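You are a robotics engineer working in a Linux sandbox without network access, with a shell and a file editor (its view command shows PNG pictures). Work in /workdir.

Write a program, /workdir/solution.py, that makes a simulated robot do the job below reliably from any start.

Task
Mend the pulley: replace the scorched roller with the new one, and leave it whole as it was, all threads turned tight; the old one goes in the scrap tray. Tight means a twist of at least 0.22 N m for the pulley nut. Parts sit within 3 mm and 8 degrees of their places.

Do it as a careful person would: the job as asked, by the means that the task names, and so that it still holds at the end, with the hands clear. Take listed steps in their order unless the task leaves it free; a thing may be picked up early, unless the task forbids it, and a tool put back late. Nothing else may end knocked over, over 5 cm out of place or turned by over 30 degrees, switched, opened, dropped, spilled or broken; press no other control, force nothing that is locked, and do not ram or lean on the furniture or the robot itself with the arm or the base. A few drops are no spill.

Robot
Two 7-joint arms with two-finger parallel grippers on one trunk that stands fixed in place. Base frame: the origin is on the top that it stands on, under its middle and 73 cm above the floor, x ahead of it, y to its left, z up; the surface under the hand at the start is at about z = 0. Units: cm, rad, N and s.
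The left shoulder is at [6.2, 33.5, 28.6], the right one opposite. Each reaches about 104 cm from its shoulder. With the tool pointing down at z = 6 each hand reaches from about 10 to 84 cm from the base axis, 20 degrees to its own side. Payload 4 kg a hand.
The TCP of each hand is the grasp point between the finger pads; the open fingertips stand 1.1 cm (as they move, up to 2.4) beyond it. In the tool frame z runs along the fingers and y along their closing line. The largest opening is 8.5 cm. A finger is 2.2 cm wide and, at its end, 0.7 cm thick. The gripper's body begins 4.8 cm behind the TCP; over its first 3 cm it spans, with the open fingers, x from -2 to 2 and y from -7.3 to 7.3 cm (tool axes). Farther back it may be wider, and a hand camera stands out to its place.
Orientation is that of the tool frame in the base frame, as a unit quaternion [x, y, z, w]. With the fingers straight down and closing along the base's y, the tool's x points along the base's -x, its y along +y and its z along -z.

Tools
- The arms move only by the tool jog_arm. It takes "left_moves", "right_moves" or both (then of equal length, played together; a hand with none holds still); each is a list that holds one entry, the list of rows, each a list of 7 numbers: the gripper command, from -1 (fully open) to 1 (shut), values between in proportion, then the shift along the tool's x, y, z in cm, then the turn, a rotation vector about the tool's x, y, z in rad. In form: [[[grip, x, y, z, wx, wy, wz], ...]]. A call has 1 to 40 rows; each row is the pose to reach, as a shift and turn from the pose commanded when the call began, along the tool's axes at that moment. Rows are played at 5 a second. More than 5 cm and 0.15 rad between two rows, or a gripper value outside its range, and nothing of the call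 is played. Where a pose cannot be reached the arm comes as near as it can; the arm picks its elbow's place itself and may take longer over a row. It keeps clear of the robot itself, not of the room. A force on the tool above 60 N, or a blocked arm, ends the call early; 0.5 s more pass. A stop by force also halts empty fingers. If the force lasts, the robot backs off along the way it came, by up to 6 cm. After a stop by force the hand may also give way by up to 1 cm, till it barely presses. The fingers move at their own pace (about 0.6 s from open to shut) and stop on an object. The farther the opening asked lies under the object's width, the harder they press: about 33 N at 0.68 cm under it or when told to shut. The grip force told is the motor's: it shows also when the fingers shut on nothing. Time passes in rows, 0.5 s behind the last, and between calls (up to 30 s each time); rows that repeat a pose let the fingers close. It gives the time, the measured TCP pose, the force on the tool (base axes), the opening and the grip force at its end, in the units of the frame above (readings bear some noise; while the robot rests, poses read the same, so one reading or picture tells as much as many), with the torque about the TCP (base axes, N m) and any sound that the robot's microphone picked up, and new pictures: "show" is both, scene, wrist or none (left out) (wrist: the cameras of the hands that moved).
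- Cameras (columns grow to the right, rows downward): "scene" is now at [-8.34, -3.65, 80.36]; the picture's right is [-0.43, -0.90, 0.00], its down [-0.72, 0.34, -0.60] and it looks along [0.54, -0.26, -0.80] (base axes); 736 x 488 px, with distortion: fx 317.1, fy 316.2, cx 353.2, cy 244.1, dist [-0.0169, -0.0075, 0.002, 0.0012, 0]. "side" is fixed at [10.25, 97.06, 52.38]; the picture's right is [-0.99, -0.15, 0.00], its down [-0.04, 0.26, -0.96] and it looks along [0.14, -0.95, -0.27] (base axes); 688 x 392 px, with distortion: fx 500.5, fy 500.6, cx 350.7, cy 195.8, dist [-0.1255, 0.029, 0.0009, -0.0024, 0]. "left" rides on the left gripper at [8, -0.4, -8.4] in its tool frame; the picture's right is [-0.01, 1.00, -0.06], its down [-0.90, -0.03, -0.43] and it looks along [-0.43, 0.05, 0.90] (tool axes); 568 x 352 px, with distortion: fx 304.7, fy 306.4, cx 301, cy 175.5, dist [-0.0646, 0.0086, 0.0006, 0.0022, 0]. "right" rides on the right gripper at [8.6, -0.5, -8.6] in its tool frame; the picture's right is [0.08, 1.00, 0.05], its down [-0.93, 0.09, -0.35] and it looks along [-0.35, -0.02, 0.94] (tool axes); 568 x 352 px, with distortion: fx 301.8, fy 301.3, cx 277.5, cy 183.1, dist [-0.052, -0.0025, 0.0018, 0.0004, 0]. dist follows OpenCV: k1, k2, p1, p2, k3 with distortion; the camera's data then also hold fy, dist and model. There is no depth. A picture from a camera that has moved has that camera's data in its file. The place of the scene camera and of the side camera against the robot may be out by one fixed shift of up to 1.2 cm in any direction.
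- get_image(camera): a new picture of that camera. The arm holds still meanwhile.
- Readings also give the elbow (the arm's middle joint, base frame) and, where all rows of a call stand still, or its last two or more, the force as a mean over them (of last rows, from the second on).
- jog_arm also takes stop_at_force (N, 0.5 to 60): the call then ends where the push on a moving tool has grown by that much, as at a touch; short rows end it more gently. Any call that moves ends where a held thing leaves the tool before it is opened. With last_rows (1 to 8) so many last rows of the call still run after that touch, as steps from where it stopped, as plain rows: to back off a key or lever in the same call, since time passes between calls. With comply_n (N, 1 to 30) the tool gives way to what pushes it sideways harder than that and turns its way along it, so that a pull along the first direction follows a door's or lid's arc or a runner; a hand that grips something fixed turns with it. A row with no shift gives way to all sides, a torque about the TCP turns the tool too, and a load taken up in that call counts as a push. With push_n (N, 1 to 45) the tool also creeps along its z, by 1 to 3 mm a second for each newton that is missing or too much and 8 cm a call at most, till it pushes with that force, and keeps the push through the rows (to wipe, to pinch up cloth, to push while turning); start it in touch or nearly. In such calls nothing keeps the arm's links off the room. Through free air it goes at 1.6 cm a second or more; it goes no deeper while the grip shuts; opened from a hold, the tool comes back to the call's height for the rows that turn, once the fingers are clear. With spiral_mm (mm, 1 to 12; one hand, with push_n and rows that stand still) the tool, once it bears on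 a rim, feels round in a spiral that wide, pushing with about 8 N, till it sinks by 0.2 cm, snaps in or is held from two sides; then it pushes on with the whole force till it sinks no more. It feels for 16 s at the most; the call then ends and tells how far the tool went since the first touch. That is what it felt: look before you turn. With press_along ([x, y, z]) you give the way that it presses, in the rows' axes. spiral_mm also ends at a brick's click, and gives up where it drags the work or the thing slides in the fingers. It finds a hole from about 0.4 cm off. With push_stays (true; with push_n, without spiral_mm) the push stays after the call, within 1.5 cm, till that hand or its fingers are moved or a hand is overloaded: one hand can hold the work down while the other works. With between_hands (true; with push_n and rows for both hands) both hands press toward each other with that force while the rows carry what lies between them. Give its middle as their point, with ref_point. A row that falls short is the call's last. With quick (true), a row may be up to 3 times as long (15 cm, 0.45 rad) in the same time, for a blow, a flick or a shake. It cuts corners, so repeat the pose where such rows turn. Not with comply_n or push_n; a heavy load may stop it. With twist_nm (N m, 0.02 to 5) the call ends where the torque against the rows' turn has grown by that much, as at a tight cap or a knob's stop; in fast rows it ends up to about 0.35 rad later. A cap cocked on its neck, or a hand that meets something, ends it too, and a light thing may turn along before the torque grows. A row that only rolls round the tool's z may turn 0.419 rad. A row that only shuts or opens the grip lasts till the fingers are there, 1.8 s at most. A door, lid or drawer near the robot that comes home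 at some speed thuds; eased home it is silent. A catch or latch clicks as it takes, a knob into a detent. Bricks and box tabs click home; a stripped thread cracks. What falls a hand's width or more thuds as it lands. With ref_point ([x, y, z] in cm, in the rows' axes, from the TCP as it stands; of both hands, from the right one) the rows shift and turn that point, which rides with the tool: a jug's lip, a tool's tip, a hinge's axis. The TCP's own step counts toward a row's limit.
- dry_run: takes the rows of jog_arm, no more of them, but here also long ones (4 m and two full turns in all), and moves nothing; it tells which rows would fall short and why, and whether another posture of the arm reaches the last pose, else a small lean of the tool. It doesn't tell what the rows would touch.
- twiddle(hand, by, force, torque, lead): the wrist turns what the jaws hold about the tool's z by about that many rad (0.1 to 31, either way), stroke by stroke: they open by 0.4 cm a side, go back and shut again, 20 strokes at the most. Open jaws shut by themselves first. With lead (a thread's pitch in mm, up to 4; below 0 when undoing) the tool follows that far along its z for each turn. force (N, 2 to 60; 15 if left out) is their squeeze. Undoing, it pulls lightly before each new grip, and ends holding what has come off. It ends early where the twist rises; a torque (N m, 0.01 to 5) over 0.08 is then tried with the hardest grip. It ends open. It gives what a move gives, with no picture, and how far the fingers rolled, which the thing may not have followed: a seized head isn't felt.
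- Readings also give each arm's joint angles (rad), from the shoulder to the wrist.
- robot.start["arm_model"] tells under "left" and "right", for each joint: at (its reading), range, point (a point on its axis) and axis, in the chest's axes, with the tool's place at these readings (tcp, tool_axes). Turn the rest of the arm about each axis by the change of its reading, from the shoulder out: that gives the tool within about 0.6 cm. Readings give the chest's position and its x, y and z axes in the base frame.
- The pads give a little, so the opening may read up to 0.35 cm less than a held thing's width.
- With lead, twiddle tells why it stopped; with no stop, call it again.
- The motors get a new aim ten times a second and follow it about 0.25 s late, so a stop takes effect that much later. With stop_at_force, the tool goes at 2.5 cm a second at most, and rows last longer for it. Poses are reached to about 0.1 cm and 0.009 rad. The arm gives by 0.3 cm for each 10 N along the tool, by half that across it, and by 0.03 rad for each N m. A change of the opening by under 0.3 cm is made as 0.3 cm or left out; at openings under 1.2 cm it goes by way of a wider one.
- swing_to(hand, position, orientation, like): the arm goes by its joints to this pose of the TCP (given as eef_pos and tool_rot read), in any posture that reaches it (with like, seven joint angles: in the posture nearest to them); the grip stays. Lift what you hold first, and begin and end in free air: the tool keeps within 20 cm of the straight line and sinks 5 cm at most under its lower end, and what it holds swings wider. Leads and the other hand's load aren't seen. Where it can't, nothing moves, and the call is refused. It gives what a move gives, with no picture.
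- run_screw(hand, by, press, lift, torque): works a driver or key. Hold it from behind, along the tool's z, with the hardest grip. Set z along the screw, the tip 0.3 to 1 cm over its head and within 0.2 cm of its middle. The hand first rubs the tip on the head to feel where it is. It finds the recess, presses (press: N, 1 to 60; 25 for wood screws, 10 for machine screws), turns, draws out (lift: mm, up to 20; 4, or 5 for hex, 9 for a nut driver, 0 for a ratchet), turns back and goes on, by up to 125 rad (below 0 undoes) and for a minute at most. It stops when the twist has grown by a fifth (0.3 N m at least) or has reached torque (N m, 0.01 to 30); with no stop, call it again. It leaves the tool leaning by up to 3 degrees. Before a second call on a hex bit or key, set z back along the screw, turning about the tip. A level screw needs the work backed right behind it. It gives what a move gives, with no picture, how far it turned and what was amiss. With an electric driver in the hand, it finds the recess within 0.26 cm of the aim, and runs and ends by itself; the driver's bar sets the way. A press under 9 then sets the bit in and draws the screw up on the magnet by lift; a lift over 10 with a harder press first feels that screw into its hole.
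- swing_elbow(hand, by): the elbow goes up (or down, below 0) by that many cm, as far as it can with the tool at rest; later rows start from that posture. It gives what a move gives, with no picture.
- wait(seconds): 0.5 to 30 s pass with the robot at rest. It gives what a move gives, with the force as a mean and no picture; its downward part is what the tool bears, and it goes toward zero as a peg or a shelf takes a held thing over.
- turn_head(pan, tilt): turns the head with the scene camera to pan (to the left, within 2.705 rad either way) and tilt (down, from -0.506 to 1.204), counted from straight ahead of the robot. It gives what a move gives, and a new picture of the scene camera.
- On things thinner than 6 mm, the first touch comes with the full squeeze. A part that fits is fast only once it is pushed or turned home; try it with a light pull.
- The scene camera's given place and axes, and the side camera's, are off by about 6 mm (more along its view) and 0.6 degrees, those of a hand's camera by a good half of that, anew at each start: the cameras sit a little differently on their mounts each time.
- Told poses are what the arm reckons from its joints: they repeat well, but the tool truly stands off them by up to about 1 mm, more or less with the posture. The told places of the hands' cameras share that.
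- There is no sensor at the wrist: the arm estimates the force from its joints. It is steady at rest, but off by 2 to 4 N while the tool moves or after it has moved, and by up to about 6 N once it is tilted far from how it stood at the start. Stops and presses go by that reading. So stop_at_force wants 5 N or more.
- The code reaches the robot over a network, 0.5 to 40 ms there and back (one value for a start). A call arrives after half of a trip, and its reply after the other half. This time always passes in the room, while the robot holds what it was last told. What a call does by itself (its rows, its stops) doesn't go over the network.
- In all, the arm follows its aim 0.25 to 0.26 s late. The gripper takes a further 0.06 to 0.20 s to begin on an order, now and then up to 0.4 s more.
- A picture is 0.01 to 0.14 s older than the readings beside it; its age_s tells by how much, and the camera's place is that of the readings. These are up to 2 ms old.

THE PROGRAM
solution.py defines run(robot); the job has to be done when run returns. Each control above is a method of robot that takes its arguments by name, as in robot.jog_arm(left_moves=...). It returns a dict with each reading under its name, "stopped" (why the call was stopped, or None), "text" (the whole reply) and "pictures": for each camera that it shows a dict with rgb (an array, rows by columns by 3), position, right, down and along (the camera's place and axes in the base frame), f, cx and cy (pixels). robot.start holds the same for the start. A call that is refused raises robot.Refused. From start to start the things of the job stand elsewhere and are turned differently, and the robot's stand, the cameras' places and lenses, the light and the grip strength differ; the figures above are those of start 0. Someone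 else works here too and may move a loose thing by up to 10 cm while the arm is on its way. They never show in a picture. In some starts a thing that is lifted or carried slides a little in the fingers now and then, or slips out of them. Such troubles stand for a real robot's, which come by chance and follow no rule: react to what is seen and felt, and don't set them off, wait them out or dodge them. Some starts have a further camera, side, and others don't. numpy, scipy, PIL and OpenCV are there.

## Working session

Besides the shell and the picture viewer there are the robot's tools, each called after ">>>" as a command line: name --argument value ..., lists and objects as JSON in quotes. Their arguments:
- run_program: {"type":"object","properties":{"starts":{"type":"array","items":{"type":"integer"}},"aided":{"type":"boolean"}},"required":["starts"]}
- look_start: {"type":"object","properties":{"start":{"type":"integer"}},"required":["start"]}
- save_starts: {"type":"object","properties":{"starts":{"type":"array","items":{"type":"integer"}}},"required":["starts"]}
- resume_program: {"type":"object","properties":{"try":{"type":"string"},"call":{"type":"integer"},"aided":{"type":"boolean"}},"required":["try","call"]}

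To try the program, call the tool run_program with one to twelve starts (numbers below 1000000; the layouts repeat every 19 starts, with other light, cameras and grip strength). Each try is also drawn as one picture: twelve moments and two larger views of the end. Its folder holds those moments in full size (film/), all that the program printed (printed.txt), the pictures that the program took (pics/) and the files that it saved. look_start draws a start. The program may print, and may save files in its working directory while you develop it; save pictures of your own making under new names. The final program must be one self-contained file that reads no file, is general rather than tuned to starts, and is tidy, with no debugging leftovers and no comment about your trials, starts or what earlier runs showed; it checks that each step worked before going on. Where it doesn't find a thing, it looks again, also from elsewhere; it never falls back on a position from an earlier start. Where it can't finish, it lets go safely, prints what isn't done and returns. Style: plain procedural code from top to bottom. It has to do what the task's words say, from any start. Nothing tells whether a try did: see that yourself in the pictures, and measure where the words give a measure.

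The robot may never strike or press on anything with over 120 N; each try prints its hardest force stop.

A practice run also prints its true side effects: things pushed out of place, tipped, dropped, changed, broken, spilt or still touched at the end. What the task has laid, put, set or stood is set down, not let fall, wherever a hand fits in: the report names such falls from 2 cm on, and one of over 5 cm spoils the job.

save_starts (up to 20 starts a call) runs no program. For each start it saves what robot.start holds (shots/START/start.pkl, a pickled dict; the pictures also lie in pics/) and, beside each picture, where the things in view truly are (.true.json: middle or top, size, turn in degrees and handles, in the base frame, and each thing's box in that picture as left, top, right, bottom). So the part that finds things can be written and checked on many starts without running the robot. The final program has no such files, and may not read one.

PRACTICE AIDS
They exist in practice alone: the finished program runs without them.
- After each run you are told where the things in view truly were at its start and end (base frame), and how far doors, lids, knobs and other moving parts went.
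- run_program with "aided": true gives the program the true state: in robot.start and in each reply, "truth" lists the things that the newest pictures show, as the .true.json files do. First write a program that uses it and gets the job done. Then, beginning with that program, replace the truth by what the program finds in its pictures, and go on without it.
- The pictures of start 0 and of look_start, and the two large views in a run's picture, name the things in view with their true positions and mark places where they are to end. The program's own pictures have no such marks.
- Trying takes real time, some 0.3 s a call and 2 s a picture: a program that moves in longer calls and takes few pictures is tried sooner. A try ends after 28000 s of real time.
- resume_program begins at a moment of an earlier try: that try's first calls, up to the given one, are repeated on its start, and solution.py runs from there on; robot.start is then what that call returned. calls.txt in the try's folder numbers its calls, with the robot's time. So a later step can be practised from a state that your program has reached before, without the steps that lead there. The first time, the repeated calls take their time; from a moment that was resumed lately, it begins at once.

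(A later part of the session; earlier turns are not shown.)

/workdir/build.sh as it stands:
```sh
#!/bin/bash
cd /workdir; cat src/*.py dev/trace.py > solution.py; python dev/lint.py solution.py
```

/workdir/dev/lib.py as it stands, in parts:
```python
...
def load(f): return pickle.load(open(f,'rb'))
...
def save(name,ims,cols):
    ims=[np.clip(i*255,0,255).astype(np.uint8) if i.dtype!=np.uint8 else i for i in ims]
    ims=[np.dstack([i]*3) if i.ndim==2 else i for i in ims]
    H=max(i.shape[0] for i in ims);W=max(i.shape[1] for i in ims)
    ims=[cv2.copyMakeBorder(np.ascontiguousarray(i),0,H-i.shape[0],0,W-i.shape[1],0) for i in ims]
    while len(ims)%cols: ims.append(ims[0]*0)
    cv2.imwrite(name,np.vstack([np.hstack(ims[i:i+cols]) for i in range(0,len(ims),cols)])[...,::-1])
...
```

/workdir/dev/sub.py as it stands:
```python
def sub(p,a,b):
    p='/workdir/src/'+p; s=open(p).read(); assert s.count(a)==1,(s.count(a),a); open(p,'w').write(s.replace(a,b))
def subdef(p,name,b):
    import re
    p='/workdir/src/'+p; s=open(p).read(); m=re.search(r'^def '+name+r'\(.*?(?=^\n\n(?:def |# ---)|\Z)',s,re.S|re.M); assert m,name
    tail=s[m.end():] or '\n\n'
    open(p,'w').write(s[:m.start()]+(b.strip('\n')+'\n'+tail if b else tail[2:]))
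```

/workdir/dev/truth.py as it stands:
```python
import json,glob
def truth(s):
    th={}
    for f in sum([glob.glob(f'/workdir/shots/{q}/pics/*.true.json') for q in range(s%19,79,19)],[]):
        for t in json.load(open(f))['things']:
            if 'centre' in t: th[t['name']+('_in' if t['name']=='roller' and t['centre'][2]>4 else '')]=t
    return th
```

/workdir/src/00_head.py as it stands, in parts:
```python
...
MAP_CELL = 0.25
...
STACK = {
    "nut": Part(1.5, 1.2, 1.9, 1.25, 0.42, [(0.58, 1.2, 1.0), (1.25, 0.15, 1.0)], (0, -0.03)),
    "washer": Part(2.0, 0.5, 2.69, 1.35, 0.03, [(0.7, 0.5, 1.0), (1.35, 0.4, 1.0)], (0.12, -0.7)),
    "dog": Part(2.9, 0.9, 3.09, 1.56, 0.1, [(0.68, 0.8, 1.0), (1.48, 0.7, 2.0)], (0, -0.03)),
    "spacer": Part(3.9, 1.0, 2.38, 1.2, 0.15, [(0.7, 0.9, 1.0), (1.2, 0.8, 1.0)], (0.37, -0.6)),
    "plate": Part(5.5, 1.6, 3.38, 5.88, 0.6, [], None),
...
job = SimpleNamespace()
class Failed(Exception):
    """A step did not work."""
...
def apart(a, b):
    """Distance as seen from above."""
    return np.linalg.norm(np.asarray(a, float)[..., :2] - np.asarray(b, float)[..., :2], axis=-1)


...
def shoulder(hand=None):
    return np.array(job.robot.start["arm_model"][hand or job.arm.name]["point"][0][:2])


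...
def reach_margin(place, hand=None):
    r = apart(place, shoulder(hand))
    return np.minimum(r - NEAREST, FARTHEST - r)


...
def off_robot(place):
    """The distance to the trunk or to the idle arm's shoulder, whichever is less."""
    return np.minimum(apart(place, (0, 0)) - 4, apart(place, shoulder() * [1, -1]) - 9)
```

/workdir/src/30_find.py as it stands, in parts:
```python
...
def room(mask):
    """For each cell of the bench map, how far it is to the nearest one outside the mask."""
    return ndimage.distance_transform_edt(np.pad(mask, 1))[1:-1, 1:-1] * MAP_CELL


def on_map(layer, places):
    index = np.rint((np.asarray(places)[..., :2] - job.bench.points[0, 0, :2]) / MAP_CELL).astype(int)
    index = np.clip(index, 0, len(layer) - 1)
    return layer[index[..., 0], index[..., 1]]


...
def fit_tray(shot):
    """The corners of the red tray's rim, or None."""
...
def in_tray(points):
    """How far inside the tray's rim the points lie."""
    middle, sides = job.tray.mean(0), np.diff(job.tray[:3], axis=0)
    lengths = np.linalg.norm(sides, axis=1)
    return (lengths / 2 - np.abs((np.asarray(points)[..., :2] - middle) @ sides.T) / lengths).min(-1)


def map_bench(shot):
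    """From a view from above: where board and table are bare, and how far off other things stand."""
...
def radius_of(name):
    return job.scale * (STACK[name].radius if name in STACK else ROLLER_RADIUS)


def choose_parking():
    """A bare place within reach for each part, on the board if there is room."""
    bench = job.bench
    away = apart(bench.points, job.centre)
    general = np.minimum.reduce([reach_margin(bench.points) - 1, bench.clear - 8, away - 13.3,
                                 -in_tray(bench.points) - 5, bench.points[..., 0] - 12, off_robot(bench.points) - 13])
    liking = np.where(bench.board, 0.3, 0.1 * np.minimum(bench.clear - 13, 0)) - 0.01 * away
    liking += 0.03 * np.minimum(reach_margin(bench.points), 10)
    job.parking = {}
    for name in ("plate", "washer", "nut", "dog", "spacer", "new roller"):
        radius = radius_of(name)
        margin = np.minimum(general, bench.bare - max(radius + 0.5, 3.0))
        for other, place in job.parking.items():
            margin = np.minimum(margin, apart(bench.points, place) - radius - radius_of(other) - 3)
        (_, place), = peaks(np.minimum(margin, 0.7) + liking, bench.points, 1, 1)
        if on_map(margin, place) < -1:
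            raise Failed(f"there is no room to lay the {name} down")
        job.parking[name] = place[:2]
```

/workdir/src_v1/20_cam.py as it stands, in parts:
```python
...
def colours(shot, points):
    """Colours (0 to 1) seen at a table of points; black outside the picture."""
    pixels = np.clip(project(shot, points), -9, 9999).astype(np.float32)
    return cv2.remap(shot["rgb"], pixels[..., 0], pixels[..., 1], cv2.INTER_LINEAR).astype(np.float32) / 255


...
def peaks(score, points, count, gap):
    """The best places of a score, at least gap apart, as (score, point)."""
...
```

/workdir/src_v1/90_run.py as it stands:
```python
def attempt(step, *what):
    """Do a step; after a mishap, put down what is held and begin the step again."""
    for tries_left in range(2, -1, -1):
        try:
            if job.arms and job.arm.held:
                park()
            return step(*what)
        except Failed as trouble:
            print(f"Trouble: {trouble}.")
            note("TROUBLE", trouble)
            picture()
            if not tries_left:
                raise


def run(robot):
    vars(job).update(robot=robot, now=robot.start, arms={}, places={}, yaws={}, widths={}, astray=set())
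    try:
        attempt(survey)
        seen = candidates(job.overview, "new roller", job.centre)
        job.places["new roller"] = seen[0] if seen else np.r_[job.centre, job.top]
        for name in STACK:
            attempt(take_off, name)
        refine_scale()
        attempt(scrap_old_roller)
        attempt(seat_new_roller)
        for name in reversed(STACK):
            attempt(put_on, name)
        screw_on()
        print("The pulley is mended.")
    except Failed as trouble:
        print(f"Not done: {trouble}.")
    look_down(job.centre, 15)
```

```bash
cd /workdir && cat src/50_look.py src/55_search.py
```

```text
# ---------------------------------------------------------------- choosing poses and looking

def floor_at(place):
    """The height of what a small thing would lie on there."""
    offset = np.asarray(place[:2]) - job.centre
    if np.linalg.norm(offset) < SHEAVE_RADIUS * job.scale:
        return job.top - job.scale * (SEAT_DEPTH if "plate" in job.places else NOTCH_DEPTH)
    if np.abs(unit(job.spin + np.array([0, TURN / 4])) @ offset).max() < FOOT_HALF * job.scale:
        return job.board + FOOT_HEIGHT * job.scale
    if in_tray(place) > 0:
        return job.board + TRAY_FLOOR
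    return job.board - (0 if on_map(job.bench.board, place) else BOARD_THICKNESS)


def crowding(pose):
    """A cost that grows as the hand comes near things, or the arm near its limits."""
    spots, radii = pose[:3] + HAND[:, :3] @ tool_axes(*pose[3:]).T, HAND[:, 3]
    away = apart(spots, job.centre)
    cost = 0.3 * np.sum(np.maximum(radii + 1 - on_map(job.bench.clear, spots), 0)[spots[:, 2] - radii < 26] ** 2)
    for beside, top in ((away - SHEAVE_RADIUS * job.scale, job.top - POST_DEPTH * job.scale),
                        (away - 1.6, job.top), (np.abs(in_tray(spots)), job.board + TRAY_HEIGHT),
                        (off_robot(spots), np.inf)):
        gaps = np.hypot(np.maximum(beside, 0), np.maximum(spots[:, 2] - top, 0)) - radii
        cost += 10 * np.sum(np.maximum(1 - gaps, 0) ** 2)
    wrist = pose[:3] - 25 * tool_axes(*pose[3:])[:, 2]
    cost += min(reach_margin(wrist), 0) ** 2
    cost += 20 * max(abs(wrist_angle(pose, pose[3]) - np.pi) - 2.1, 0) ** 2
    return cost


def way_to(pose):
    """Goals that lead to a pose by way of a height that clears the pulley, with a halt at the corners."""
    height = job.top + 3
    over = [at_height(height)] if job.arm.goal[2] < height - 0.6 else []
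    over += [np.r_[pose[:2], height, pose[3:]]] if pose[2] < height - 0.6 else []
    return [goal for goal in over for _ in range(2)] + [pose]


def best_pose(poses):
    """The least crowded pose, or one nearly as good if the arm cannot get to that."""
    now = wrist_angle(job.arm.goal, job.arm.goal[3])
    costs = np.array([crowding(pose) + 0.3 * abs(wrist_angle(pose, pose[3]) - now) + abs(pose[4]) for pose in poses])
    good = [poses[index] for index in costs.argsort()[:12] if costs[index] < costs.min() + 4]
    return next((pose for pose in good if not falls_short(way_to(pose))), good[0])


def travel(pose, **options):
    if job.arm.stuck or falls_short(way_to(pose)):
        job.arm.stuck = False
        go_aloft(np.r_[within_reach(job.arm.goal, 10, 18), ALOFT + 3, job.arm.goal[3], 0.0])
        if falls_short(way_to(pose)):
            raise Failed("a pose is out of reach")
    move(*way_to(pose), **options)


def look_down(place, height=0.0):
    """A picture from over a place, with the fingers higher than the pulley."""
    height += job.top + 15
    travel(best_pose([camera_over(place, height, yaw, 0.25, 2) for yaw in ANY_YAW]))
    return picture()


def backed_off(pose, distance):
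    return np.r_[pose[:3] - distance * tool_axes(*pose[3:])[:, 2], pose[3:]]


def go_near(pose, **options):
    """Go straight to a pose close by if that way is free, else by way of the safe height."""
    way = poses_through([pose], 2, 0.3)
    if apart(pose, job.arm.goal) < 3 and max(map(crowding, way)) < max(crowding(way[0]), crowding(way[-1])) + 1:
        move(pose, **options)
    else:
        travel(pose, **options)


def find_pulley():
    """Choose the hand, and get a view from above with the pulley in its middle."""
    contrast, fit = fit_plate(job.robot.start["pictures"]["scene"], (38, 0), PLATE_GUESS, 38, SIZES)
    hand = "left" if reach_margin(fit, "left") > 2 or contrast < 0.2 else "right"
    use_arm("right" if hand == "left" else "left")
    rest_arm()
    use_arm(hand)
    places = [fit[:2]] * (contrast > 0.2) + [shoulder() + 42 * unit(-np.sign(shoulder()[1]) * a) for a in (0.9, 0.4, 1.2)]
    for _ in range(8):
        place = places.pop(0)
        side = np.sign(shoulder()[1])
        go_aloft(camera_over(place, 48, side * max(0, side * bearing(place) + 0.7), 0.25, 4))
        shot = picture()
        contrast, fit = fit_plate(shot, place, PLATE_GUESS, 24, SIZES)
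        if contrast > 0.28 and apart(fit, place) < 6:
            return shot, fit, PLATE_GUESS
        places = [fit[:2]] * (contrast > 0.28) + places + [place]
    raise Failed("the pulley is not to be seen")


def survey():
    """Measure the pulley by sight and touch; find the tray and room to lay the parts down."""
    views = [find_pulley()]
    place = views[0][1][:2]
    for turn in (TURN * 3 / 4, TURN / 4):
        move([*place, 18.0, bearing(place) + turn])
        shot = picture()
        contrast, fit = fit_plate(shot, place, PLATE_GUESS, 3, SIZES)
        if contrast < 0.28:
            raise Failed("the pulley is not where it was")
        views.append((shot, fit, PLATE_GUESS))
    job.centre, job.top, job.spin, job.scale = fit_pulley(views)

    move([*job.centre, job.top + 2.5, work_yaw()], width=0.0, hold=3)
    move(at_height(job.top + 1.0))
    top = feel_down(job.top - 1.5)
    if top is None:
        raise Failed("the shaft is not where it was seen")
    move(at_height(top + 1))
    job.arm.strength, job.views = reading("grasp_force") + 10, views
    job.centre, job.top, job.spin, job.scale = fit_pulley(views, top)
    job.board = job.top - PULLEY_HEIGHT * job.scale

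    overview = dict(views[0][0], fix=job.arm.camera_fix)
    job.arm.board_colour = board_colour(overview)
    job.tray = fit_tray(overview)
    if job.tray is None:
        raise Failed("the scrap tray is not to be seen")
    map_bench(overview)
    choose_parking()
    seen = candidates(overview, "new roller", job.centre)
    job.places["new roller"] = seen[0] if seen else np.r_[job.centre, job.top]
    job.astray = set() if seen else {"new roller"}
    job.overview = overview  # DEV
    note("survey", job.centre, job.top, np.degrees(job.spin), job.scale, job.arm.camera_fix[:3], *job.parking.values())


def refine_scale():
    """The widths felt of the round parts give the scale better than the pictures did."""
    felt = sum(job.widths.values()) / sum(STACK[name].width for name in job.widths)
    job.scale = fit_pulley(job.views, job.top, felt)[-1]
    job.board = job.top - PULLEY_HEIGHT * job.scale
    note("scale", felt * 100, job.scale * 100, job.arm.camera_fix[:3])


def work_yaw():
    return bearing(job.centre) + WORK_ANGLE


def onto_floor(shot, point, above):
    """Follow the line of sight through a point down to where it is that far above what lies beneath."""
    for z in np.arange(job.top - 3, job.board - 2, -0.1):
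        place = along_sight(shot, point, z + above)
        if z <= floor_at(place):
            return np.r_[place[:2], floor_at(place) + above]


def candidates(shot, name, spot):
    """Places in a picture where a loose thing may be, the likeliest first."""
    if name == "plate":
        contrast, fit = fit_plate(shot, spot, job.board, 25, job.scale * np.array([0.96, 1.0, 1.04]))
        return [np.r_[fit[:2], floor_at(fit)]] * (contrast > 0.2)
    found = []
    for near, reach in ((np.r_[spot[:2], job.board], 24), (np.r_[job.centre, floor_at(job.centre)], 6)):
        if name in STACK:
            found += [(score, onto_floor(shot, place, 0)) for score, place in fit_ring(shot, name, near, reach)
                      if score > 0.4 and abs(floor_at(place) - near[2]) < 3]
        else:
            for place in roller_candidates(shot, name, near + [0, 0, radius_of(name)], reach):
                score = fit_roller(shot, name, place).score
                if score > 0.2 and abs(floor_at(place) - near[2]) < 3:
                    found.append((score, onto_floor(shot, place, radius_of(name))))
    return [place for _, place in sorted(found, key=lambda entry: -entry[0])
            if on_map(job.bench.clear, place) > 0 and reach_margin(place) > -4][:3]


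def search(name):
    """Gives places to examine: where the thing was left, then what is seen from there and from all round."""
    last = job.places[name]
    if name not in job.astray:
        yield last
    around = [job.centre + 18 * unit(angle) for angle in (-1.7, 1.7)]
    for spot, height in [(last, 6), (job.centre, 15)] + [(spot, 15) for spot in around]:
        spot = within_reach(spot, 5, 5 + height / 2)
        yield from candidates(look_down(spot, height), name, spot)


def locate_part(name):
    """Where a part of the stack lies, and for the plate how it is turned."""
    for place in search(name):
        shot, near = look_down(place), np.r_[place[:2], floor_at(place)]
        if name == "plate":
            face = near[2] + (STACK[name].depth - NOTCH_DEPTH) * job.scale
            contrast, fit = fit_plate(shot, near, face, 2, [job.scale])
            note("plate", contrast, fit, np.degrees(fit[2]))
            if contrast > 0.28:
                return np.r_[fit[:2], near[2]], fit[2]
        else:
            score, seen = fit_ring(shot, name, near, 2)[0]
            note(name, score, seen)
            if score > (0.4 if apart(seen, job.places[name]) < 0.6 else 0.55):
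                return seen, 0.0
    raise Failed(f"the {name} is nowhere to be seen")


def roller_grips(roller):
    """Poses that take a roller by its ends, and poses that take it across; one that stands has only those."""
    if roller.stands:
        return [], [np.r_[roller.place, yaw, -0.4] for yaw in ANY_YAW]
    return ([np.r_[roller.place, roller.yaw + side * TURN / 4, lean] for side in (-1, 1) for lean in (0, 0.2, 0.4)],
            [np.r_[roller.place - [0, 0, 0.45], roller.yaw + turn, lean] for turn in (0, np.pi) for lean in (0, 0.3)])


def locate_roller(name):
    """Find a roller and look at it from close by, from the side that it will be taken from."""
    for place in search(name):
        shot = look_down(place)
        nearby = roller_candidates(shot, name, place, 3)
        roller = fit_roller(shot, name, nearby[0]) if nearby else None
        for look in range(3):
            note(name, roller)
            if roller is None or roller.score < 0.3:
                break
            ends, _ = roller_grips(roller)
            pose = best_pose(ends or [np.r_[roller.place, yaw, 0.0] for yaw in ANY_YAW])
            go_near(backed_off(pose, 4.5), width=ROLLER_LENGTH * job.scale + 1)
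            shot = picture()
            nearby = roller_candidates(shot, name, np.r_[roller.place[:2], place[2]], 3)
            roller = fit_roller(shot, name, nearby[0]) if nearby else None
            if roller and roller.score > 0.45 and apart(roller.place, pose) < 1:
                if roller.stands or abs(wrap(roller.yaw - pose[3], np.pi)) > 1.3 or look == 2:
                    note(name, roller)
                    return roller
    raise Failed(f"the {name} is nowhere to be seen")


def seat_places():
    return level(job.centre + SEAT_RADIUS * job.scale * unit(job.spin + np.arange(6) * TURN / 6),
                 job.top - SEAT_DEPTH * job.scale)


def good_rollers():
    """For each of the six seats, whether an orange roller is seen in it."""
    shot = look_down(job.centre)
    patches = np.array([colours(shot, grid(place, place[2] + 0.9, 0.5, 0.1)) for place in seat_places()])
    orange = np.median(patches[..., 0] - patches[..., 2], axis=(1, 2))
    note("seats", orange)
    return orange > max(0.17, 0.45 * np.median(orange))


def locate_tray():
    for spot, height in ((job.tray.mean(0), 4), (job.tray.mean(0), 20), (job.centre, 20)):
        shot = look_down(within_reach(spot, 5, 5 + height / 2), height)
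        corners = fit_tray(shot)
        if corners is not None:
            job.tray = corners
            return shot
    raise Failed("the scrap tray is nowhere to be seen")
```

```bash
cd /workdir && cat src/60_steps.py src/90_run.py
```

```text
# ---------------------------------------------------------------- handling

def grip(name, narrowest, widest=None, squeeze=SQUEEZE):
    """Close the fingers; they have to stop at the thing's width."""
    width = jaws(narrowest * job.scale - np.clip(0.68 * squeeze / job.arm.strength, 0.28, 0.8))
    if reading("grasp_force") < 8 or not narrowest * job.scale - 0.25 < width < (widest or narrowest) * job.scale + 0.22:
        jaws(max(width, narrowest * job.scale) + 0.45)
        raise Failed(f"the fingers did not close on the {name}")
    job.arm.held, job.arm.held_width = name, width


def let_go(width):
    job.arm.held = None
    jaws(width)


def grip_part(name, squeeze=SQUEEZE):
    part = STACK[name]
    grip(name, part.width, part.width * 1.155 if name == "nut" else None, squeeze)
    if name != "nut":
        job.widths[name] = job.arm.held_width


def open_for(name):
    return STACK[name].width * job.scale + (1.4 if name == "nut" else 1.1)


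def drawn_back(width):
    """How much the fingertips draw back as the fingers open."""
    return 5.7 - np.sqrt(5.7 ** 2 - ((width - 1.25) / 2) ** 2)


def seat_height(name):
    """The fingertips' height when they hold a part that has slid down the shaft as far as it goes."""
    return job.top - ((LEAD_IN if name == "nut" else STACK[name].depth) - STACK[name].hold) * job.scale


def reach_down(pose):
    """Go down to a pose where nothing should be in the way."""
    for _ in range(3):
        move(pose, step=0.5, touch=10)
        if measured()[2] < pose[2] + 0.2:
            return
    raise Failed("something is in the fingers' way")


def set_down(pose):
    """Carry the held thing to a pose, lower it till it rests, and let go."""
    name = job.arm.held
    travel(pose + [0, 0, 1.5, 0, 0])
    height = feel_down(pose[2] - 2.0, step=0.25)
    if height is None:
        raise Failed(f"there is nothing to set the {name} on")
    move(at_height(height + 0.03), free=False)
    job.places[name], job.yaws[name] = np.r_[pose[:2], height], pose[3]
    job.astray.discard(name)
    let_go(job.arm.held_width + 1.1)


def park():
    name = job.arm.held
    place = job.parking[name if name in STACK else "new roller"]
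    height = floor_at(place) + (STACK[name].hold if name in STACK else ROLLER_RADIUS) * job.scale
    set_down(best_pose([np.r_[place, height, yaw, 0.0] for yaw in ANY_YAW]))


def straddle(name, pose):
    """Put the open fingers round a part that lies on something, at the height for holding it."""
    part = STACK[name]
    travel(pose + [0, 0, part.height + 0.5, 0, 0], width=open_for(name))
    touched = feel_down(pose[2] - 1.7, step=0.3)
    if touched is None:
        raise Failed(f"there is nothing where the {name} was seen")
    touched += drawn_back(open_for(name)) - drawn_back(part.width * job.scale)
    floor = np.clip(pose[2], touched - 0.3, touched)
    move(at_height(touched + 0.15 if name == "plate" else floor + part.hold * job.scale - 0.03), free=False)


def bring_back(name, place):
    """Take a part that has got elsewhere to its parking place."""
    def fingers_land_free(yaw):
        return on_map(job.bench.bare, place[:2] + np.outer([-0.6, 0.6], open_for(name) * unit(yaw + TURN / 4))).all()

    yaws = [yaw for yaw in ANY_YAW if fingers_land_free(yaw)] or ANY_YAW
    straddle(name, best_pose([np.r_[place, yaw, 0.0] for yaw in yaws]))
    grip_part(name)
    park()


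def take_centred(name):
    """Pick a part up with its bore on the tool's axis: one pinch centres it, a second one crosswise holds it.

    Gives the hand's pose for putting it over the shaft."""
    for _ in range(3):
        place, spin = locate_part(name)
        if name not in job.astray and apart(place, job.places[name]) < 1.5:
            break
        bring_back(name, place)
    else:
        raise Failed(f"the {name} does not stay where it is put")
    yaw = job.yaws[name]
    straddle(name, best_pose([np.r_[place, yaw + side * TURN / 4, 0.0] for side in (-1, 1)]))
    height = job.arm.goal[2]
    grip_part(name)
    first = measured()
    let_go(open_for(name))
    move(at_height(height + 0.3), [*place[:2], height + 0.3, yaw], [*place[:2], height, yaw])
    grip_part(name)
    off_axis = (first - measured())[:2] @ unit(yaw)
    yaw = work_yaw()
    if name == "plate":
        yaw += wrap(measured()[3] + job.spin - spin - yaw, TURN / 3)
    return np.r_[job.centre - off_axis * unit(yaw), job.top + STACK[name].hold + 0.9, yaw, 0.0]


def grip_on_shaft(name):
    travel([*job.centre, job.top + 0.8, work_yaw()], width=open_for(name))
    reach_down(at_height(seat_height(name)))
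    return grip_part(name)


def fell_on_shaft(name):
    """Whether a part that slipped from the fingers is on the shaft; if so, it is held."""
    if name not in job.astray:
        return False
    try:
        grip_on_shaft(name)
    except Failed:
        return False
    job.astray.discard(name)
    del job.places[name]
    return True


# ---------------------------------------------------------------- the nut

def feel_centre():
    """Closed on the nut, the hand is drawn to the shaft's axis along the closing line."""
    pose = measured()
    closing = unit(pose[3] + TURN / 4)
    job.centre = job.centre + closing * (closing @ (pose[:2] - job.centre))


def grip_nut(height, yaw, squeeze=SQUEEZE):
    """Take hold of the nut on its thread, where it does not count as carried."""
    move([*job.centre, height, yaw])
    grip_part("nut", squeeze)
    job.arm.held = None
    feel_centre()


def nut_lifts():
    """Try the gripped nut with a light pull."""
    before = measured()[2]
    move(at_height(before + 0.35), hold=1, free=False)
    lifted = measured()[2] > before + 0.22
    move(at_height(before), free=False)
    return lifted


def nut_gap():
    """How far the nut's top stands over its place, by touch."""
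    move([*job.centre, job.top + 1.2, job.arm.goal[3]])
    jaws(1.5 * job.scale)
    height = feel_down(job.top - 1.0)
    move(at_height(job.top + 1.2))
    jaws(open_for("nut"))
    if height is None:
        raise Failed("the nut is not on the shaft")
    note("nut gap", height - job.top + (STACK["nut"].depth - STACK["nut"].height) * job.scale)
    return height - job.top + (STACK["nut"].depth - STACK["nut"].height) * job.scale


def pulley_turn():
    """How far the whole pulley has turned on the board, as seen past the fingers."""
    shot, turns = picture(), np.arange(-0.6, 0.6, 0.01)
    contrasts = [notch_contrasts(shot, np.r_[job.centre, job.spin + turn, job.scale], floor_at(job.centre))
                 for turn in turns]
    scores = (np.maximum(contrasts, 0) ** 2).sum(1)
    note("turn", turns[scores.argmax()], scores.max())
    return turns[scores.argmax()] if scores.max() > 0.1 else 0.0


def loosen():
    """The first stroke: press down so that the pulley stays put, and harder if it goes along all the same."""
    last = job.arm.goal[3] + STROKE
    for press in (0.5, 0.6, 0.6):
        move(at_height(job.arm.goal[2] - press), free=False)
        for _ in range(4):
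            roll(job.arm.goal[3] + 0.3)
            turn = pulley_turn()
            if turn > 0.1:
                roll(job.arm.goal[3] - turn)
                break
        else:
            move(at_height(measured()[2]), free=False)
            roll(last, 0.07)
            return
    raise Failed("the pulley turns along with its nut")


def unscrew():
    """Turn the nut stroke by stroke till a light pull lifts it."""
    first = bearing(job.centre) + np.pi - STROKE / 2
    for squeeze in (SQUEEZE, 3 * SQUEEZE):
        travel([*job.centre, job.top + 0.8, first], width=open_for("nut"))
        height = job.top - 0.82 * job.scale
        flange = feel_down(height, step=0.4)
        height = height if flange is None else flange + 0.2
        for stroke in range(12):
            grip_nut(min(height + stroke * FEED, seat_height("nut") - FEED), first, squeeze)
            if stroke:
                roll(first + STROKE, FEED)
            else:
                loosen()
            feel_centre()
            if nut_lifts():
                job.arm.held = "nut"
                note("strokes", stroke + 1)
                return
            let_go(open_for("nut"))
            roll(first)
    raise Failed("the nut does not come off")


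def tighten_stroke():
    """Turn in small steps; gives the twist at which the nut has stopped, or None.

    It has when its corners force the jaws apart, which takes the grip's whole twist, or when the
    twist felt is far beyond that reading's noise, or when the pulley begins to go along."""
    flats = STACK["nut"].width * job.scale
    narrowest, twists = reading("opening"), [0.0] * 5
    for _ in range(24):
        roll(job.arm.goal[3] - STROKE / 24, -FEED / 24)
        twists.append(reading("ft_torque")[2])
        narrowest, twist = min(narrowest, reading("opening")), twists[-1] - np.median(twists)
        if reading("opening") > narrowest + 0.11 and narrowest < flats + 0.14:
            return max(twist, reading("grasp_force") * flats / np.sqrt(3) / 100)
        if twist > 2.4 * TIGHT or (twist > 1.3 * TIGHT and pulley_turn() < -0.08):
            return twist
    return None


def start_nut():
    """Turn the nut, with a light press, till its thread holds it."""
    first = bearing(job.centre) + np.pi + STROKE / 2
    travel([*job.centre, job.top + 1.2, first], width=open_for("nut"))
    for stroke in range(6):
        grip_nut(seat_height("nut") - 0.05 * stroke, first)
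        move(at_height(measured()[2] - 0.15), free=False)
        roll(first - STROKE, -FEED)
        caught = not nut_lifts()
        let_go(open_for("nut"))
        roll(first)
        if caught:
            note("caught", stroke + 1)
            return
    raise Failed("the nut does not take its thread")


def tighten_nut():
    """Run the nut down till it is near its seat, then go on gently, pressing the pulley to the board."""
    first = bearing(job.centre) + np.pi + STROKE / 2
    gap, twist = nut_gap(), None
    job.spin += pulley_turn()
    for _ in range(16):
        grip_nut(job.top + max(gap, 0) - 0.95 * job.scale, first, 1.3 * SQUEEZE)
        if gap > 3 * FEED:
            roll(first - STROKE, -FEED)
        else:
            move(at_height(measured()[2] - 0.5), free=False)
            twist = tighten_stroke()
            move(at_height(measured()[2]), free=False)
            job.arm.aim_samples = 0
        feel_centre()
        let_go(open_for("nut"))
        if twist is not None:
            break
        gap -= FEED
        roll(first)
    note("tight", twist, gap)
    if twist is None or twist < TIGHT:
        raise Failed("the nut does not get tight")
    if abs(nut_gap()) > 0.25:
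        raise Failed("the nut is not down on its seat")
    print(f"The nut is tightened with about {twist:.2f} N m.")


# ---------------------------------------------------------------- the steps of the job

def take_off(name):
    if name in job.places and not fell_on_shaft(name):
        bring_back(name, locate_part(name)[0])
        return
    if name == "plate" and not job.arm.held:
        contrast, fit = fit_plate(look_down(job.centre), job.centre, floor_at(job.centre), 2, [job.scale])
        note("plate", contrast, fit, job.centre, np.degrees(job.spin), np.degrees(fit[2]))
        if contrast > 0.28:
            job.spin += wrap(fit[2] - job.spin, TURN / 3)
    if not job.arm.held:
        unscrew() if name == "nut" else grip_on_shaft(name)
    move(at_height(job.top + 2.5), step=1.0, free=False)
    picture()  # DEV
    park()


def put_on(name):
    seat = seat_height(name)
    if not fell_on_shaft(name):
        pose = take_centred(name)
        picture()  # DEV
        travel(pose)
        picture()  # DEV
        height = feel_down(seat - 0.6, step=0.25)
        if height is not None and height > job.top + (STACK[name].hold - 0.4) * job.scale:
            move(at_height(height + 0.05), free=False)
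            jog(np.zeros((3, 6)), push_n=6, spiral_mm=4)
            forget_aim()
            height = feel_down(seat - 0.6)
        if name == "plate":
            for turn in (0.03, -0.03, 0.06, -0.06, 0.1, -0.1):
                if height is not None and seat + 0.35 < height < seat + 2:
                    move(at_height(height + 0.2), [*job.arm.goal[:2], height + 0.2, pose[3] + turn], free=False)
                    height = feel_down(seat - 0.6)
        note("seated", name, None if height is None else height - seat)
        if height is None or height > seat + 0.35:
            raise Failed(f"the {name} does not go onto its seat")
        move(at_height(height + 0.02), free=False)
        del job.places[name]
    let_go(open_for(name))


def seat_pose():
    place, outward = seat_places()[job.seat] + [0, 0, 0.08], job.spin + job.seat * TURN / 6
    return best_pose([np.r_[place, outward + turn, 0.0] for turn in (0, np.pi)])


def take_roller(name):
    """Pick a loose roller up by its ends; first lay it down if it stands, or move it if it is hemmed in."""
    for _ in range(4):
        roller = locate_roller(name)
        ends, across = roller_grips(roller)
        by_ends = bool(ends) and crowding(best_pose(ends)) < crowding(best_pose(across)) + 25
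        pose, width = (best_pose(ends), ROLLER_LENGTH) if by_ends else (best_pose(across), 2 * ROLLER_RADIUS)
        go_near(backed_off(pose, 3), width=width * job.scale + 1)
        reach_down(pose)
        grip(name, width)
        if by_ends or name == "old roller":
            return
        if roller.stands:
            set_down(best_pose([np.r_[place[:2], floor_at(place) + 1.1 * job.scale, yaw, 1.0]
                                for place in (job.parking[name], roller.place) for yaw in ANY_YAW]))
        else:
            park()
    raise Failed(f"the {name} cannot be taken by its ends")


def scrap_old_roller():
    good = good_rollers()
    if good.sum() != 5:
        raise Failed("five good rollers are not to be seen")
    job.seat = int(good.argmin())
    try:
        pose = seat_pose()
        travel(pose + [0, 0, 2.5, 0, 0], width=SEAT_OPENING * job.scale + 0.2)
        reach_down(pose)
        grip("old roller", ROLLER_LENGTH)
    except Failed:
        if "old roller" not in job.places:
            raise
        take_roller("old roller")
    locate_tray()
    place = job.tray.mean(0)
    set_down(best_pose([np.r_[place, floor_at(place) + radius_of("old roller"), yaw, lean]
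                        for yaw in ANY_YAW for lean in (0.0, 0.4)]))
    shot = locate_tray()
    seen = roller_candidates(shot, "old roller", job.places["old roller"], 7)
    note("in tray", seen)
    if not any(in_tray(place) > 0.3 for place in seen):
        job.astray.add("old roller")
        raise Failed("the old roller is not in the tray")


def seat_new_roller():
    if "new roller" in job.astray and good_rollers().all():
        return
    take_roller("new roller")
    pose = seat_pose()
    travel(pose + [0, 0, 2.5, 0, 0])
    height = feel_down(pose[2] - 0.6, step=0.25)
    note("roller seated", None if height is None else height - pose[2])
    if height is None or height > pose[2] + 0.6:
        raise Failed("the new roller does not go into its seat")
    move(at_height(height + 0.08), free=False)
    let_go(SEAT_OPENING * job.scale + 0.1)
    job.places["new roller"] = pose[:3]
    job.astray.add("new roller")
    if not good_rollers().all():
        raise Failed("the new roller is not in its seat")
    job.astray.discard("new roller")


def free_hand():
    """Put down what is carried, or else let go of what is gripped."""
    if job.arm.held:
        park()
    elif reading("grasp_force") > 8 and reading("opening") > 0.5:
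        jaws(reading("opening") + 0.6)


def attempt(purpose, step, *what):
    """Do a step; after a mishap, free the hand and begin the step again."""
    for _ in range(4):
        try:
            free_hand()
            return step(*what)
        except (Failed, job.robot.Refused) as trouble:
            print(f"Trouble while trying to {purpose}: {trouble}.")
            note("TROUBLE", purpose, trouble)
            picture()  # DEV
    raise Failed(purpose)


def run(robot):
    vars(job).update(robot=robot, now=robot.start, arms={}, places={}, yaws={}, widths={}, astray=set(), seat=None)
    use_arm("left")
    try:
        attempt("find the pulley", survey)
        for name in STACK:
            attempt(f"take the {name} off", take_off, name)
        refine_scale()
        attempt("scrap the old roller", scrap_old_roller)
        attempt("seat the new roller", seat_new_roller)
        for name in reversed(STACK):
            attempt(f"put the {name} on", put_on, name)
        attempt("start the nut", start_nut)
        attempt("tighten the nut", tighten_nut)
        print("The pulley is mended.")
    except Failed as purpose:
        print(f"The pulley is not mended. Not done: {purpose}, and all that follows.")
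    try:
        attempt("take the hand away", rest_arm)
    except Failed as purpose:
        print(f"Not done: {purpose}.")
```

```bash
cd /workdir && ./build.sh; cat dev/t7.py dev/lib.py dev/trace.py dev/sub.py; ls runs | tail -50
```

```text
unused: ['_N']
exec(open('dev/lib.py').read())
ims=[]
for r in sys.argv[2:]:
    d=glob.glob('runs/'+r)[0]; vars(job).update(load(d+'/job.pkl'))
    o=dict(load(sorted(glob.glob(d+'/p*find_pulley*'))[-1]),fix=job.arm.camera_fix)
    job.places={}; job.astray=set(); job.tray=fit_tray(o); map_bench(o)
    try: choose_parking()
    except Failed as e: print(r,e)
    b=job.bench; im=(colours(o,b.points)*255).astype(np.uint8)
    for m,c in((b.bare>0,(255,255,255)),(b.clear>8,(0,255,255)),(reach_margin(b.points)>1,(255,0,255)),(off_robot(b.points)>13,(255,0,0))):
        im[m^ndimage.binary_erosion(m)]=c
    for n,p in job.parking.items():
        i=np.rint((p-b.points[0,0,:2])/MAP_CELL).astype(int); cv2.circle(im,(int(i[1]),int(i[0])),int(radius_of(n)/MAP_CELL),(0,0,255),2)
    ims.append(im[::-1,::-1][70:310])
save('v/a.png',ims,int(sys.argv[1]))
import glob,pickle,sys
for f in sorted(glob.glob('/workdir/src/*.py')): exec(compile(open(f).read(),f,'exec'))
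sys.path.insert(0,'/workdir/dev')
from truth import truth
def load(f): return pickle.load(open(f,'rb'))
def startof(f): return int(f.split('_start')[1].split('/')[0])
def tr(s):
    t=truth(s); k=(t['sliding sheave']['size'][0]+t['sliding sheave']['size'][2])/26.1
    return t,k
def save(name,ims,cols):
    ims=[np.clip(i*255,0,255).astype(np.uint8) if i.dtype!=np.uint8 else i for i in ims]
    ims=[np.dstack([i]*3) if i.ndim==2 else i for i in ims]
    H=max(i.shape[0] for i in ims);W=max(i.shape[1] for i in ims)
    ims=[cv2.copyMakeBorder(np.ascontiguousarray(i),0,H-i.shape[0],0,W-i.shape[1],0) for i in ims]
    while len(ims)%cols: ims.append(ims[0]*0)
    cv2.imwrite(name,np.vstack([np.hstack(ims[i:i+cols]) for i in range(0,len(ims),cols)])[...,::-1])
np.set_printoptions(suppress=True,linewidth=200)
job.arm=SimpleNamespace(name='left')
def shoulder(hand=None): return np.array([6.2,33.5 if (hand or job.arm.name)=='left' else -33.5])
def st(f):
    import os
    vars(job).update(load(os.path.dirname(f)+'/job.pkl')); s=load(f); vars(job).update(s['state']); return s


# ---- dev tracing
import pickle as _pk, sys as _sys, time as _time
_N=[0]; _T={}
def _who():
    f=_sys._getframe(2); n=[]
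    while f and len(n)<3:
        if f.f_code.co_name not in('move','run','<lambda>','_run','_jog2','<module>','_run_code','_run_module_as_main','run_path','_run_module_code'): n.append(f.f_code.co_name)
        f=f.f_back
    return '<'.join(n)
class _Spy:
    def __init__(s,r): s._r=r; s.start=r.start; s.Refused=r.Refused; s.log=open('trace.txt','w'); s.n=0
    def __getattr__(s,name):
        f=getattr(s._r,name)
        def g(**kw):
            s.n+=1
            r=f(**kw); who=_who()
            if name=='get_image':
                d=dict(r['pictures'][kw['camera']]); d.update(truth=r.get('truth'),who=who,pose=measured(),fix=job.arm.camera_fix if kw['camera']==job.arm.name else np.zeros(6),held=job.arm.held,
                    state={k:v for k,v in vars(job).items() if k not in('robot','now','bench','overview')})
                fn='p%03d_%s.pkl'%(s.n,'_'.join(who.split('<')[1:])); _pk.dump(d,open(fn,'wb'))
                print(s.n,'PIC',fn,file=s.log)
                for t in r.get('truth') or []:
                    if 'centre' not in t or 'tilt' not in t or t['name'] in('pulley leaflet','pulley board'): continue
                    nm=t['name']
                    if nm=='roller':
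                        if 4<t['centre'][2]<7.6: continue
                    v=(t['centre'],t['yaw'],t['tilt']); o=_T.get(nm)
                    if o is None or np.abs(np.subtract(o[0],v[0])).max()>0.15 or abs(o[1]-v[1])>2 or abs(o[2]-v[2])>2:
                        _T[nm]=v; print('      TRUE',nm,*v,file=s.log)
            elif name=='dry_run':
                if 'short' in r['text']: print(s.n,'DRY',who,r['text'][r['text'].find('('):][:170],file=s.log)
            else:
                h=job.arm.name; old=job.now; job.now=r; m=measured(); job.now=old
                ex=[l for l in r['text'].split('\n') if not l.startswith(('time','left_','right_','chest','head','left joints','right joints','stopped','stops so far'))]
                print(s.n,r['time'],h[0],who.replace('jog<',''),'[%.2f %.2f %.2f] %.1f'%(*m[:3],np.degrees(m[3])),'F',*r[h+'_wrist_force'],'T',r[h+'_ft_torque'][2],'w',r[h+'_opening'],round(r[h+'_grasp_force']),'q%.1f %.1f %.1f e%.0f'%(*r[h+'_joint angles'][2::2],r[h+'_elbow'][2]),(r['stopped'] or '').split('): ')[-1][:50],' / '.join(ex)[:200],file=s.log)
            s.log.flush()
            return r
        return g
def _fmt(x):
    if isinstance(x,SimpleNamespace): return _fmt(list(vars(x).values()))
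    if isinstance(x,(list,tuple,np.ndarray)): return '['+' '.join(map(_fmt,x))+']'
    return '%.2f'%x if isinstance(x,(float,np.floating)) else str(x)
def note(*a):
    print('   #',job.robot.n,*map(_fmt,a),file=job.robot.log)
_run=run
def run(robot):
    t=_time.time()
    try: _run(_Spy(robot))
    finally: _pk.dump({k:v for k,v in vars(job).items() if k not in('robot','now')},open('job.pkl','wb'))
    print('real %.0f s, cpu %.0f'%(_time.time()-t,_time.process_time()))
def sub(p,a,b):
    p='/workdir/src/'+p; s=open(p).read(); assert s.count(a)==1,(s.count(a),a); open(p,'w').write(s.replace(a,b))
def subdef(p,name,b):
    import re
    p='/workdir/src/'+p; s=open(p).read(); m=re.search(r'^def '+name+r'\(.*?(?=^\n\n(?:def |# ---)|\Z)',s,re.S|re.M); assert m,name
    tail=s[m.end():] or '\n\n'
    open(p,'w').write(s[:m.start()]+(b.strip('\n')+'\n'+tail if b else tail[2:]))
009_start0
010_start0
013_start13
013_start2
013_start4
013_start8
014_start20
014_start22
014_start24
014_start25
014_start26
014_start28
014_start29
014_start30
015_start24
016_start24
017_start24
018_start24
019_start24
020_start31
021_start31
022_start23
022_start31
023_start1
023_start2
023_start3
023_start5
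024_start10
024_start11
024_start13
024_start14
024_start6
024_start7
024_start8
024_start9
025_start14
026_start9
027_start9
028_start14
029_start14
029_start15
029_start16
029_start17
029_start18
029_start19
029_start22
029_start42
029_start50
029_start8
030_start15
```

View /workdir/v/a.png

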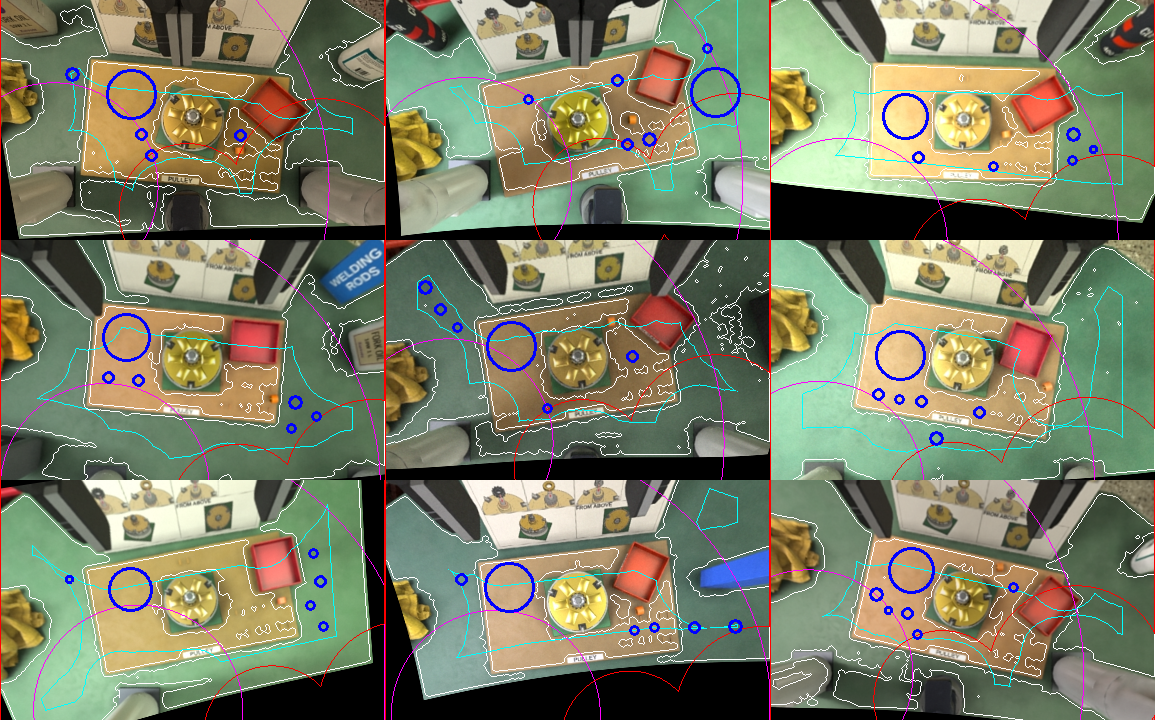

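```bash
cd /workdir && cat > /tmp/e.py <<'EOF'
exec(open('/workdir/dev/sub.py').read())
subdef('30_find.py','choose_parking','''
def choose_parking():
    """A bare place within reach for each part, away from tall things, and on the board if there is room."""
    bench, points = job.bench, job.bench.points
    away = apart(points, job.centre)
    ribbed = bench.board & ((points[..., :2] - job.centre) @ (job.tray.mean(0) - job.centre) > 0)
    flat = np.minimum(bench.bare, room(~ribbed))
    general = np.minimum.reduce([reach_margin(points) - 1, (bench.clear - 7) / 1.5, away - 13.3,
                                 -in_tray(points) - 5, points[..., 0] - 12, off_robot(points) - 11.5])
    liking = np.where(bench.board, 0.3, 0.05 * np.minimum(bench.clear - 12, 0)) - 0.01 * away
    liking += 0.03 * np.minimum(reach_margin(points), 10)

    def best_places(name, taken, count=1):
        margin = np.minimum(general, (flat if name in STACK else bench.bare) - max(radius_of(name) + 0.5, 3.0))
        for other, place in taken.items():
            margin = np.minimum(margin, apart(points, place) - radius_of(name) - radius_of(other) - 3)
        score = np.where(margin > -1, liking - (np.minimum(margin, 1) - 1) ** 2 / 2, -np.inf)
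        return [(value, place[:2]) for value, place in peaks(score, points, count, 1.5) if value > -np.inf]

    plans = []
    for total, plate in best_places("plate", {}, 12):
        plan = {"plate": plate}
        for name in ("washer", "nut", "dog", "spacer"):
            for value, plan[name] in best_places(name, plan):
                total += value
        if len(plan) == len(STACK):
            plans.append((total, plan))
    if not plans:
        raise Failed("there is no room to lay the parts down")
    job.parking = max(plans, key=lambda entry: entry[0])[1]
    for _, place in best_places("new roller", job.parking):
        job.parking["new roller"] = place
''')
sub('00_head.py','shoulder() * [1, -1]) - 9)','shoulder() * [1, -1]) - 10.5)')
sub('30_find.py','''            for value, plan[name] in best_places(name, plan):
                total += value
''','''            for value, place in best_places(name, plan):
                plan[name] = place
                total += value
''')
EOF
python /tmp/e.py
cat > dev/t7.py <<'EOF'
exec(open('dev/lib.py').read())
import time
ims=[]
for r in sys.argv[2:]:
    d=glob.glob('runs/'+r)[0]; vars(job).update(load(d+'/job.pkl'))
    o=dict(load(sorted(glob.glob(d+'/p*find_pulley*'))[-1]),fix=job.arm.camera_fix)
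    job.places={}; job.astray=set(); job.parking={}; job.tray=fit_tray(o); map_bench(o)
    t=time.time()
    try: choose_parking()
    except Failed as e: print(r,e)
    b=job.bench
    print(r,'%.1fs'%(time.time()-t),job.centre.round(),' '.join('%s(c%.0f r%.0f o%.0f)'%(n[:3],on_map(b.clear,p),apart(p,shoulder()),off_robot(p)) for n,p in job.parking.items()))
    im=(colours(o,b.points)*255).astype(np.uint8)
    for m,c in((b.bare>0,(255,255,255)),(b.clear>7,(0,255,255)),(reach_margin(b.points)>1,(255,0,255)),(off_robot(b.points)>11.5,(255,0,0))):
        im[m^ndimage.binary_erosion(m)]=c
    for n,p in job.parking.items():
        i=np.rint((p-b.points[0,0,:2])/MAP_CELL).astype(int); cv2.circle(im,(int(i[1]),int(i[0])),int(radius_of(n)/MAP_CELL),(0,0,255),2)
    ims.append(im[::-1,::-1][70:310])
save('v/a.png',ims,int(sys.argv[1]))
EOF
python dev/t7.py 3 029_start8 024_start8 029_start17 024_start6 023_start1 024_start13 029_start14 029_start16 029_start50 029_start18 029_start15 029_start22
```

```text
029_start8 0.7s [22. -1.] pla(c10 r28 o30) was(c10 r26 o12) nut(c8 r29 o41) dog(c17 r26 o19) spa(c6 r37 o29) new(c15 r48 o14)
024_start8 0.7s [22. -1.] pla(c9 r29 o31) was(c17 r26 o20) nut(c9 r26 o12) dog(c8 r28 o40) spa(c6 r36 o29) new(c15 r49 o14)
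029_start17 0.7s [21.  6.] pla(c7 r29 o53) was(c14 r63 o13) nut(c12 r68 o17) dog(c7 r26 o29) spa(c8 r68 o24) new(c7 r45 o28)
024_start6 0.7s [24. -5.] pla(c16 r27 o23) was(c8 r37 o29) nut(c8 r35 o32) dog(c9 r29 o13) spa(c8 r31 o38) new(c7 r56 o17)
023_start1 0.7s [33. 20.] pla(c10 r52 o18) was(c8 r31 o46) nut(c9 r30 o50) dog(c12 r58 o34) spa(c11 r55 o27) new(c7 r43 o40)
024_start13 0.7s [34. 13.] pla(c8 r60 o14) was(c9 r33 o43) nut(c8 r33 o47) dog(c14 r27 o41) spa(c9 r35 o54) new(c8 r40 o60)
029_start14 0.7s [38. 12.] pla(c12 r55 o15) was(c9 r39 o46) nut(c10 r35 o47) dog(c17 r31 o40) spa(c15 r29 o44) new(c8 r41 o51)
029_start16 0.7s [36.  4.] pla(c15 r31 o34) was(c9 r42 o43) nut(c9 r39 o45) dog(c14 r61 o13) spa(c8 r29 o24) new(c9 r42 o22)
029_start50 0.7s [26.  1.] pla(c8 r42 o57) was(c8 r33 o32) nut(c15 r27 o26) dog(c9 r28 o34) spa(c11 r31 o47) new(c16 r51 o20)
029_start18 0.7s [29.  1.] pla(c8 r41 o58) was(c8 r35 o34) nut(c15 r29 o28) dog(c13 r27 o16) spa(c14 r26 o22) new(c8 r34 o38)
029_start15 0.7s [37. -2.] pla(c9 r44 o43) was(c20 r35 o32) nut(c20 r33 o25) dog(c16 r32 o36) spa(c20 r29 o29) new(c10 r36 o13)
029_start22 0.7s [37.  1.] pla(c8 r46 o57) was(c14 r35 o36) nut(c10 r42 o42) dog(c13 r38 o42) spa(c8 r31 o29) new(c10 r29 o34)
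```

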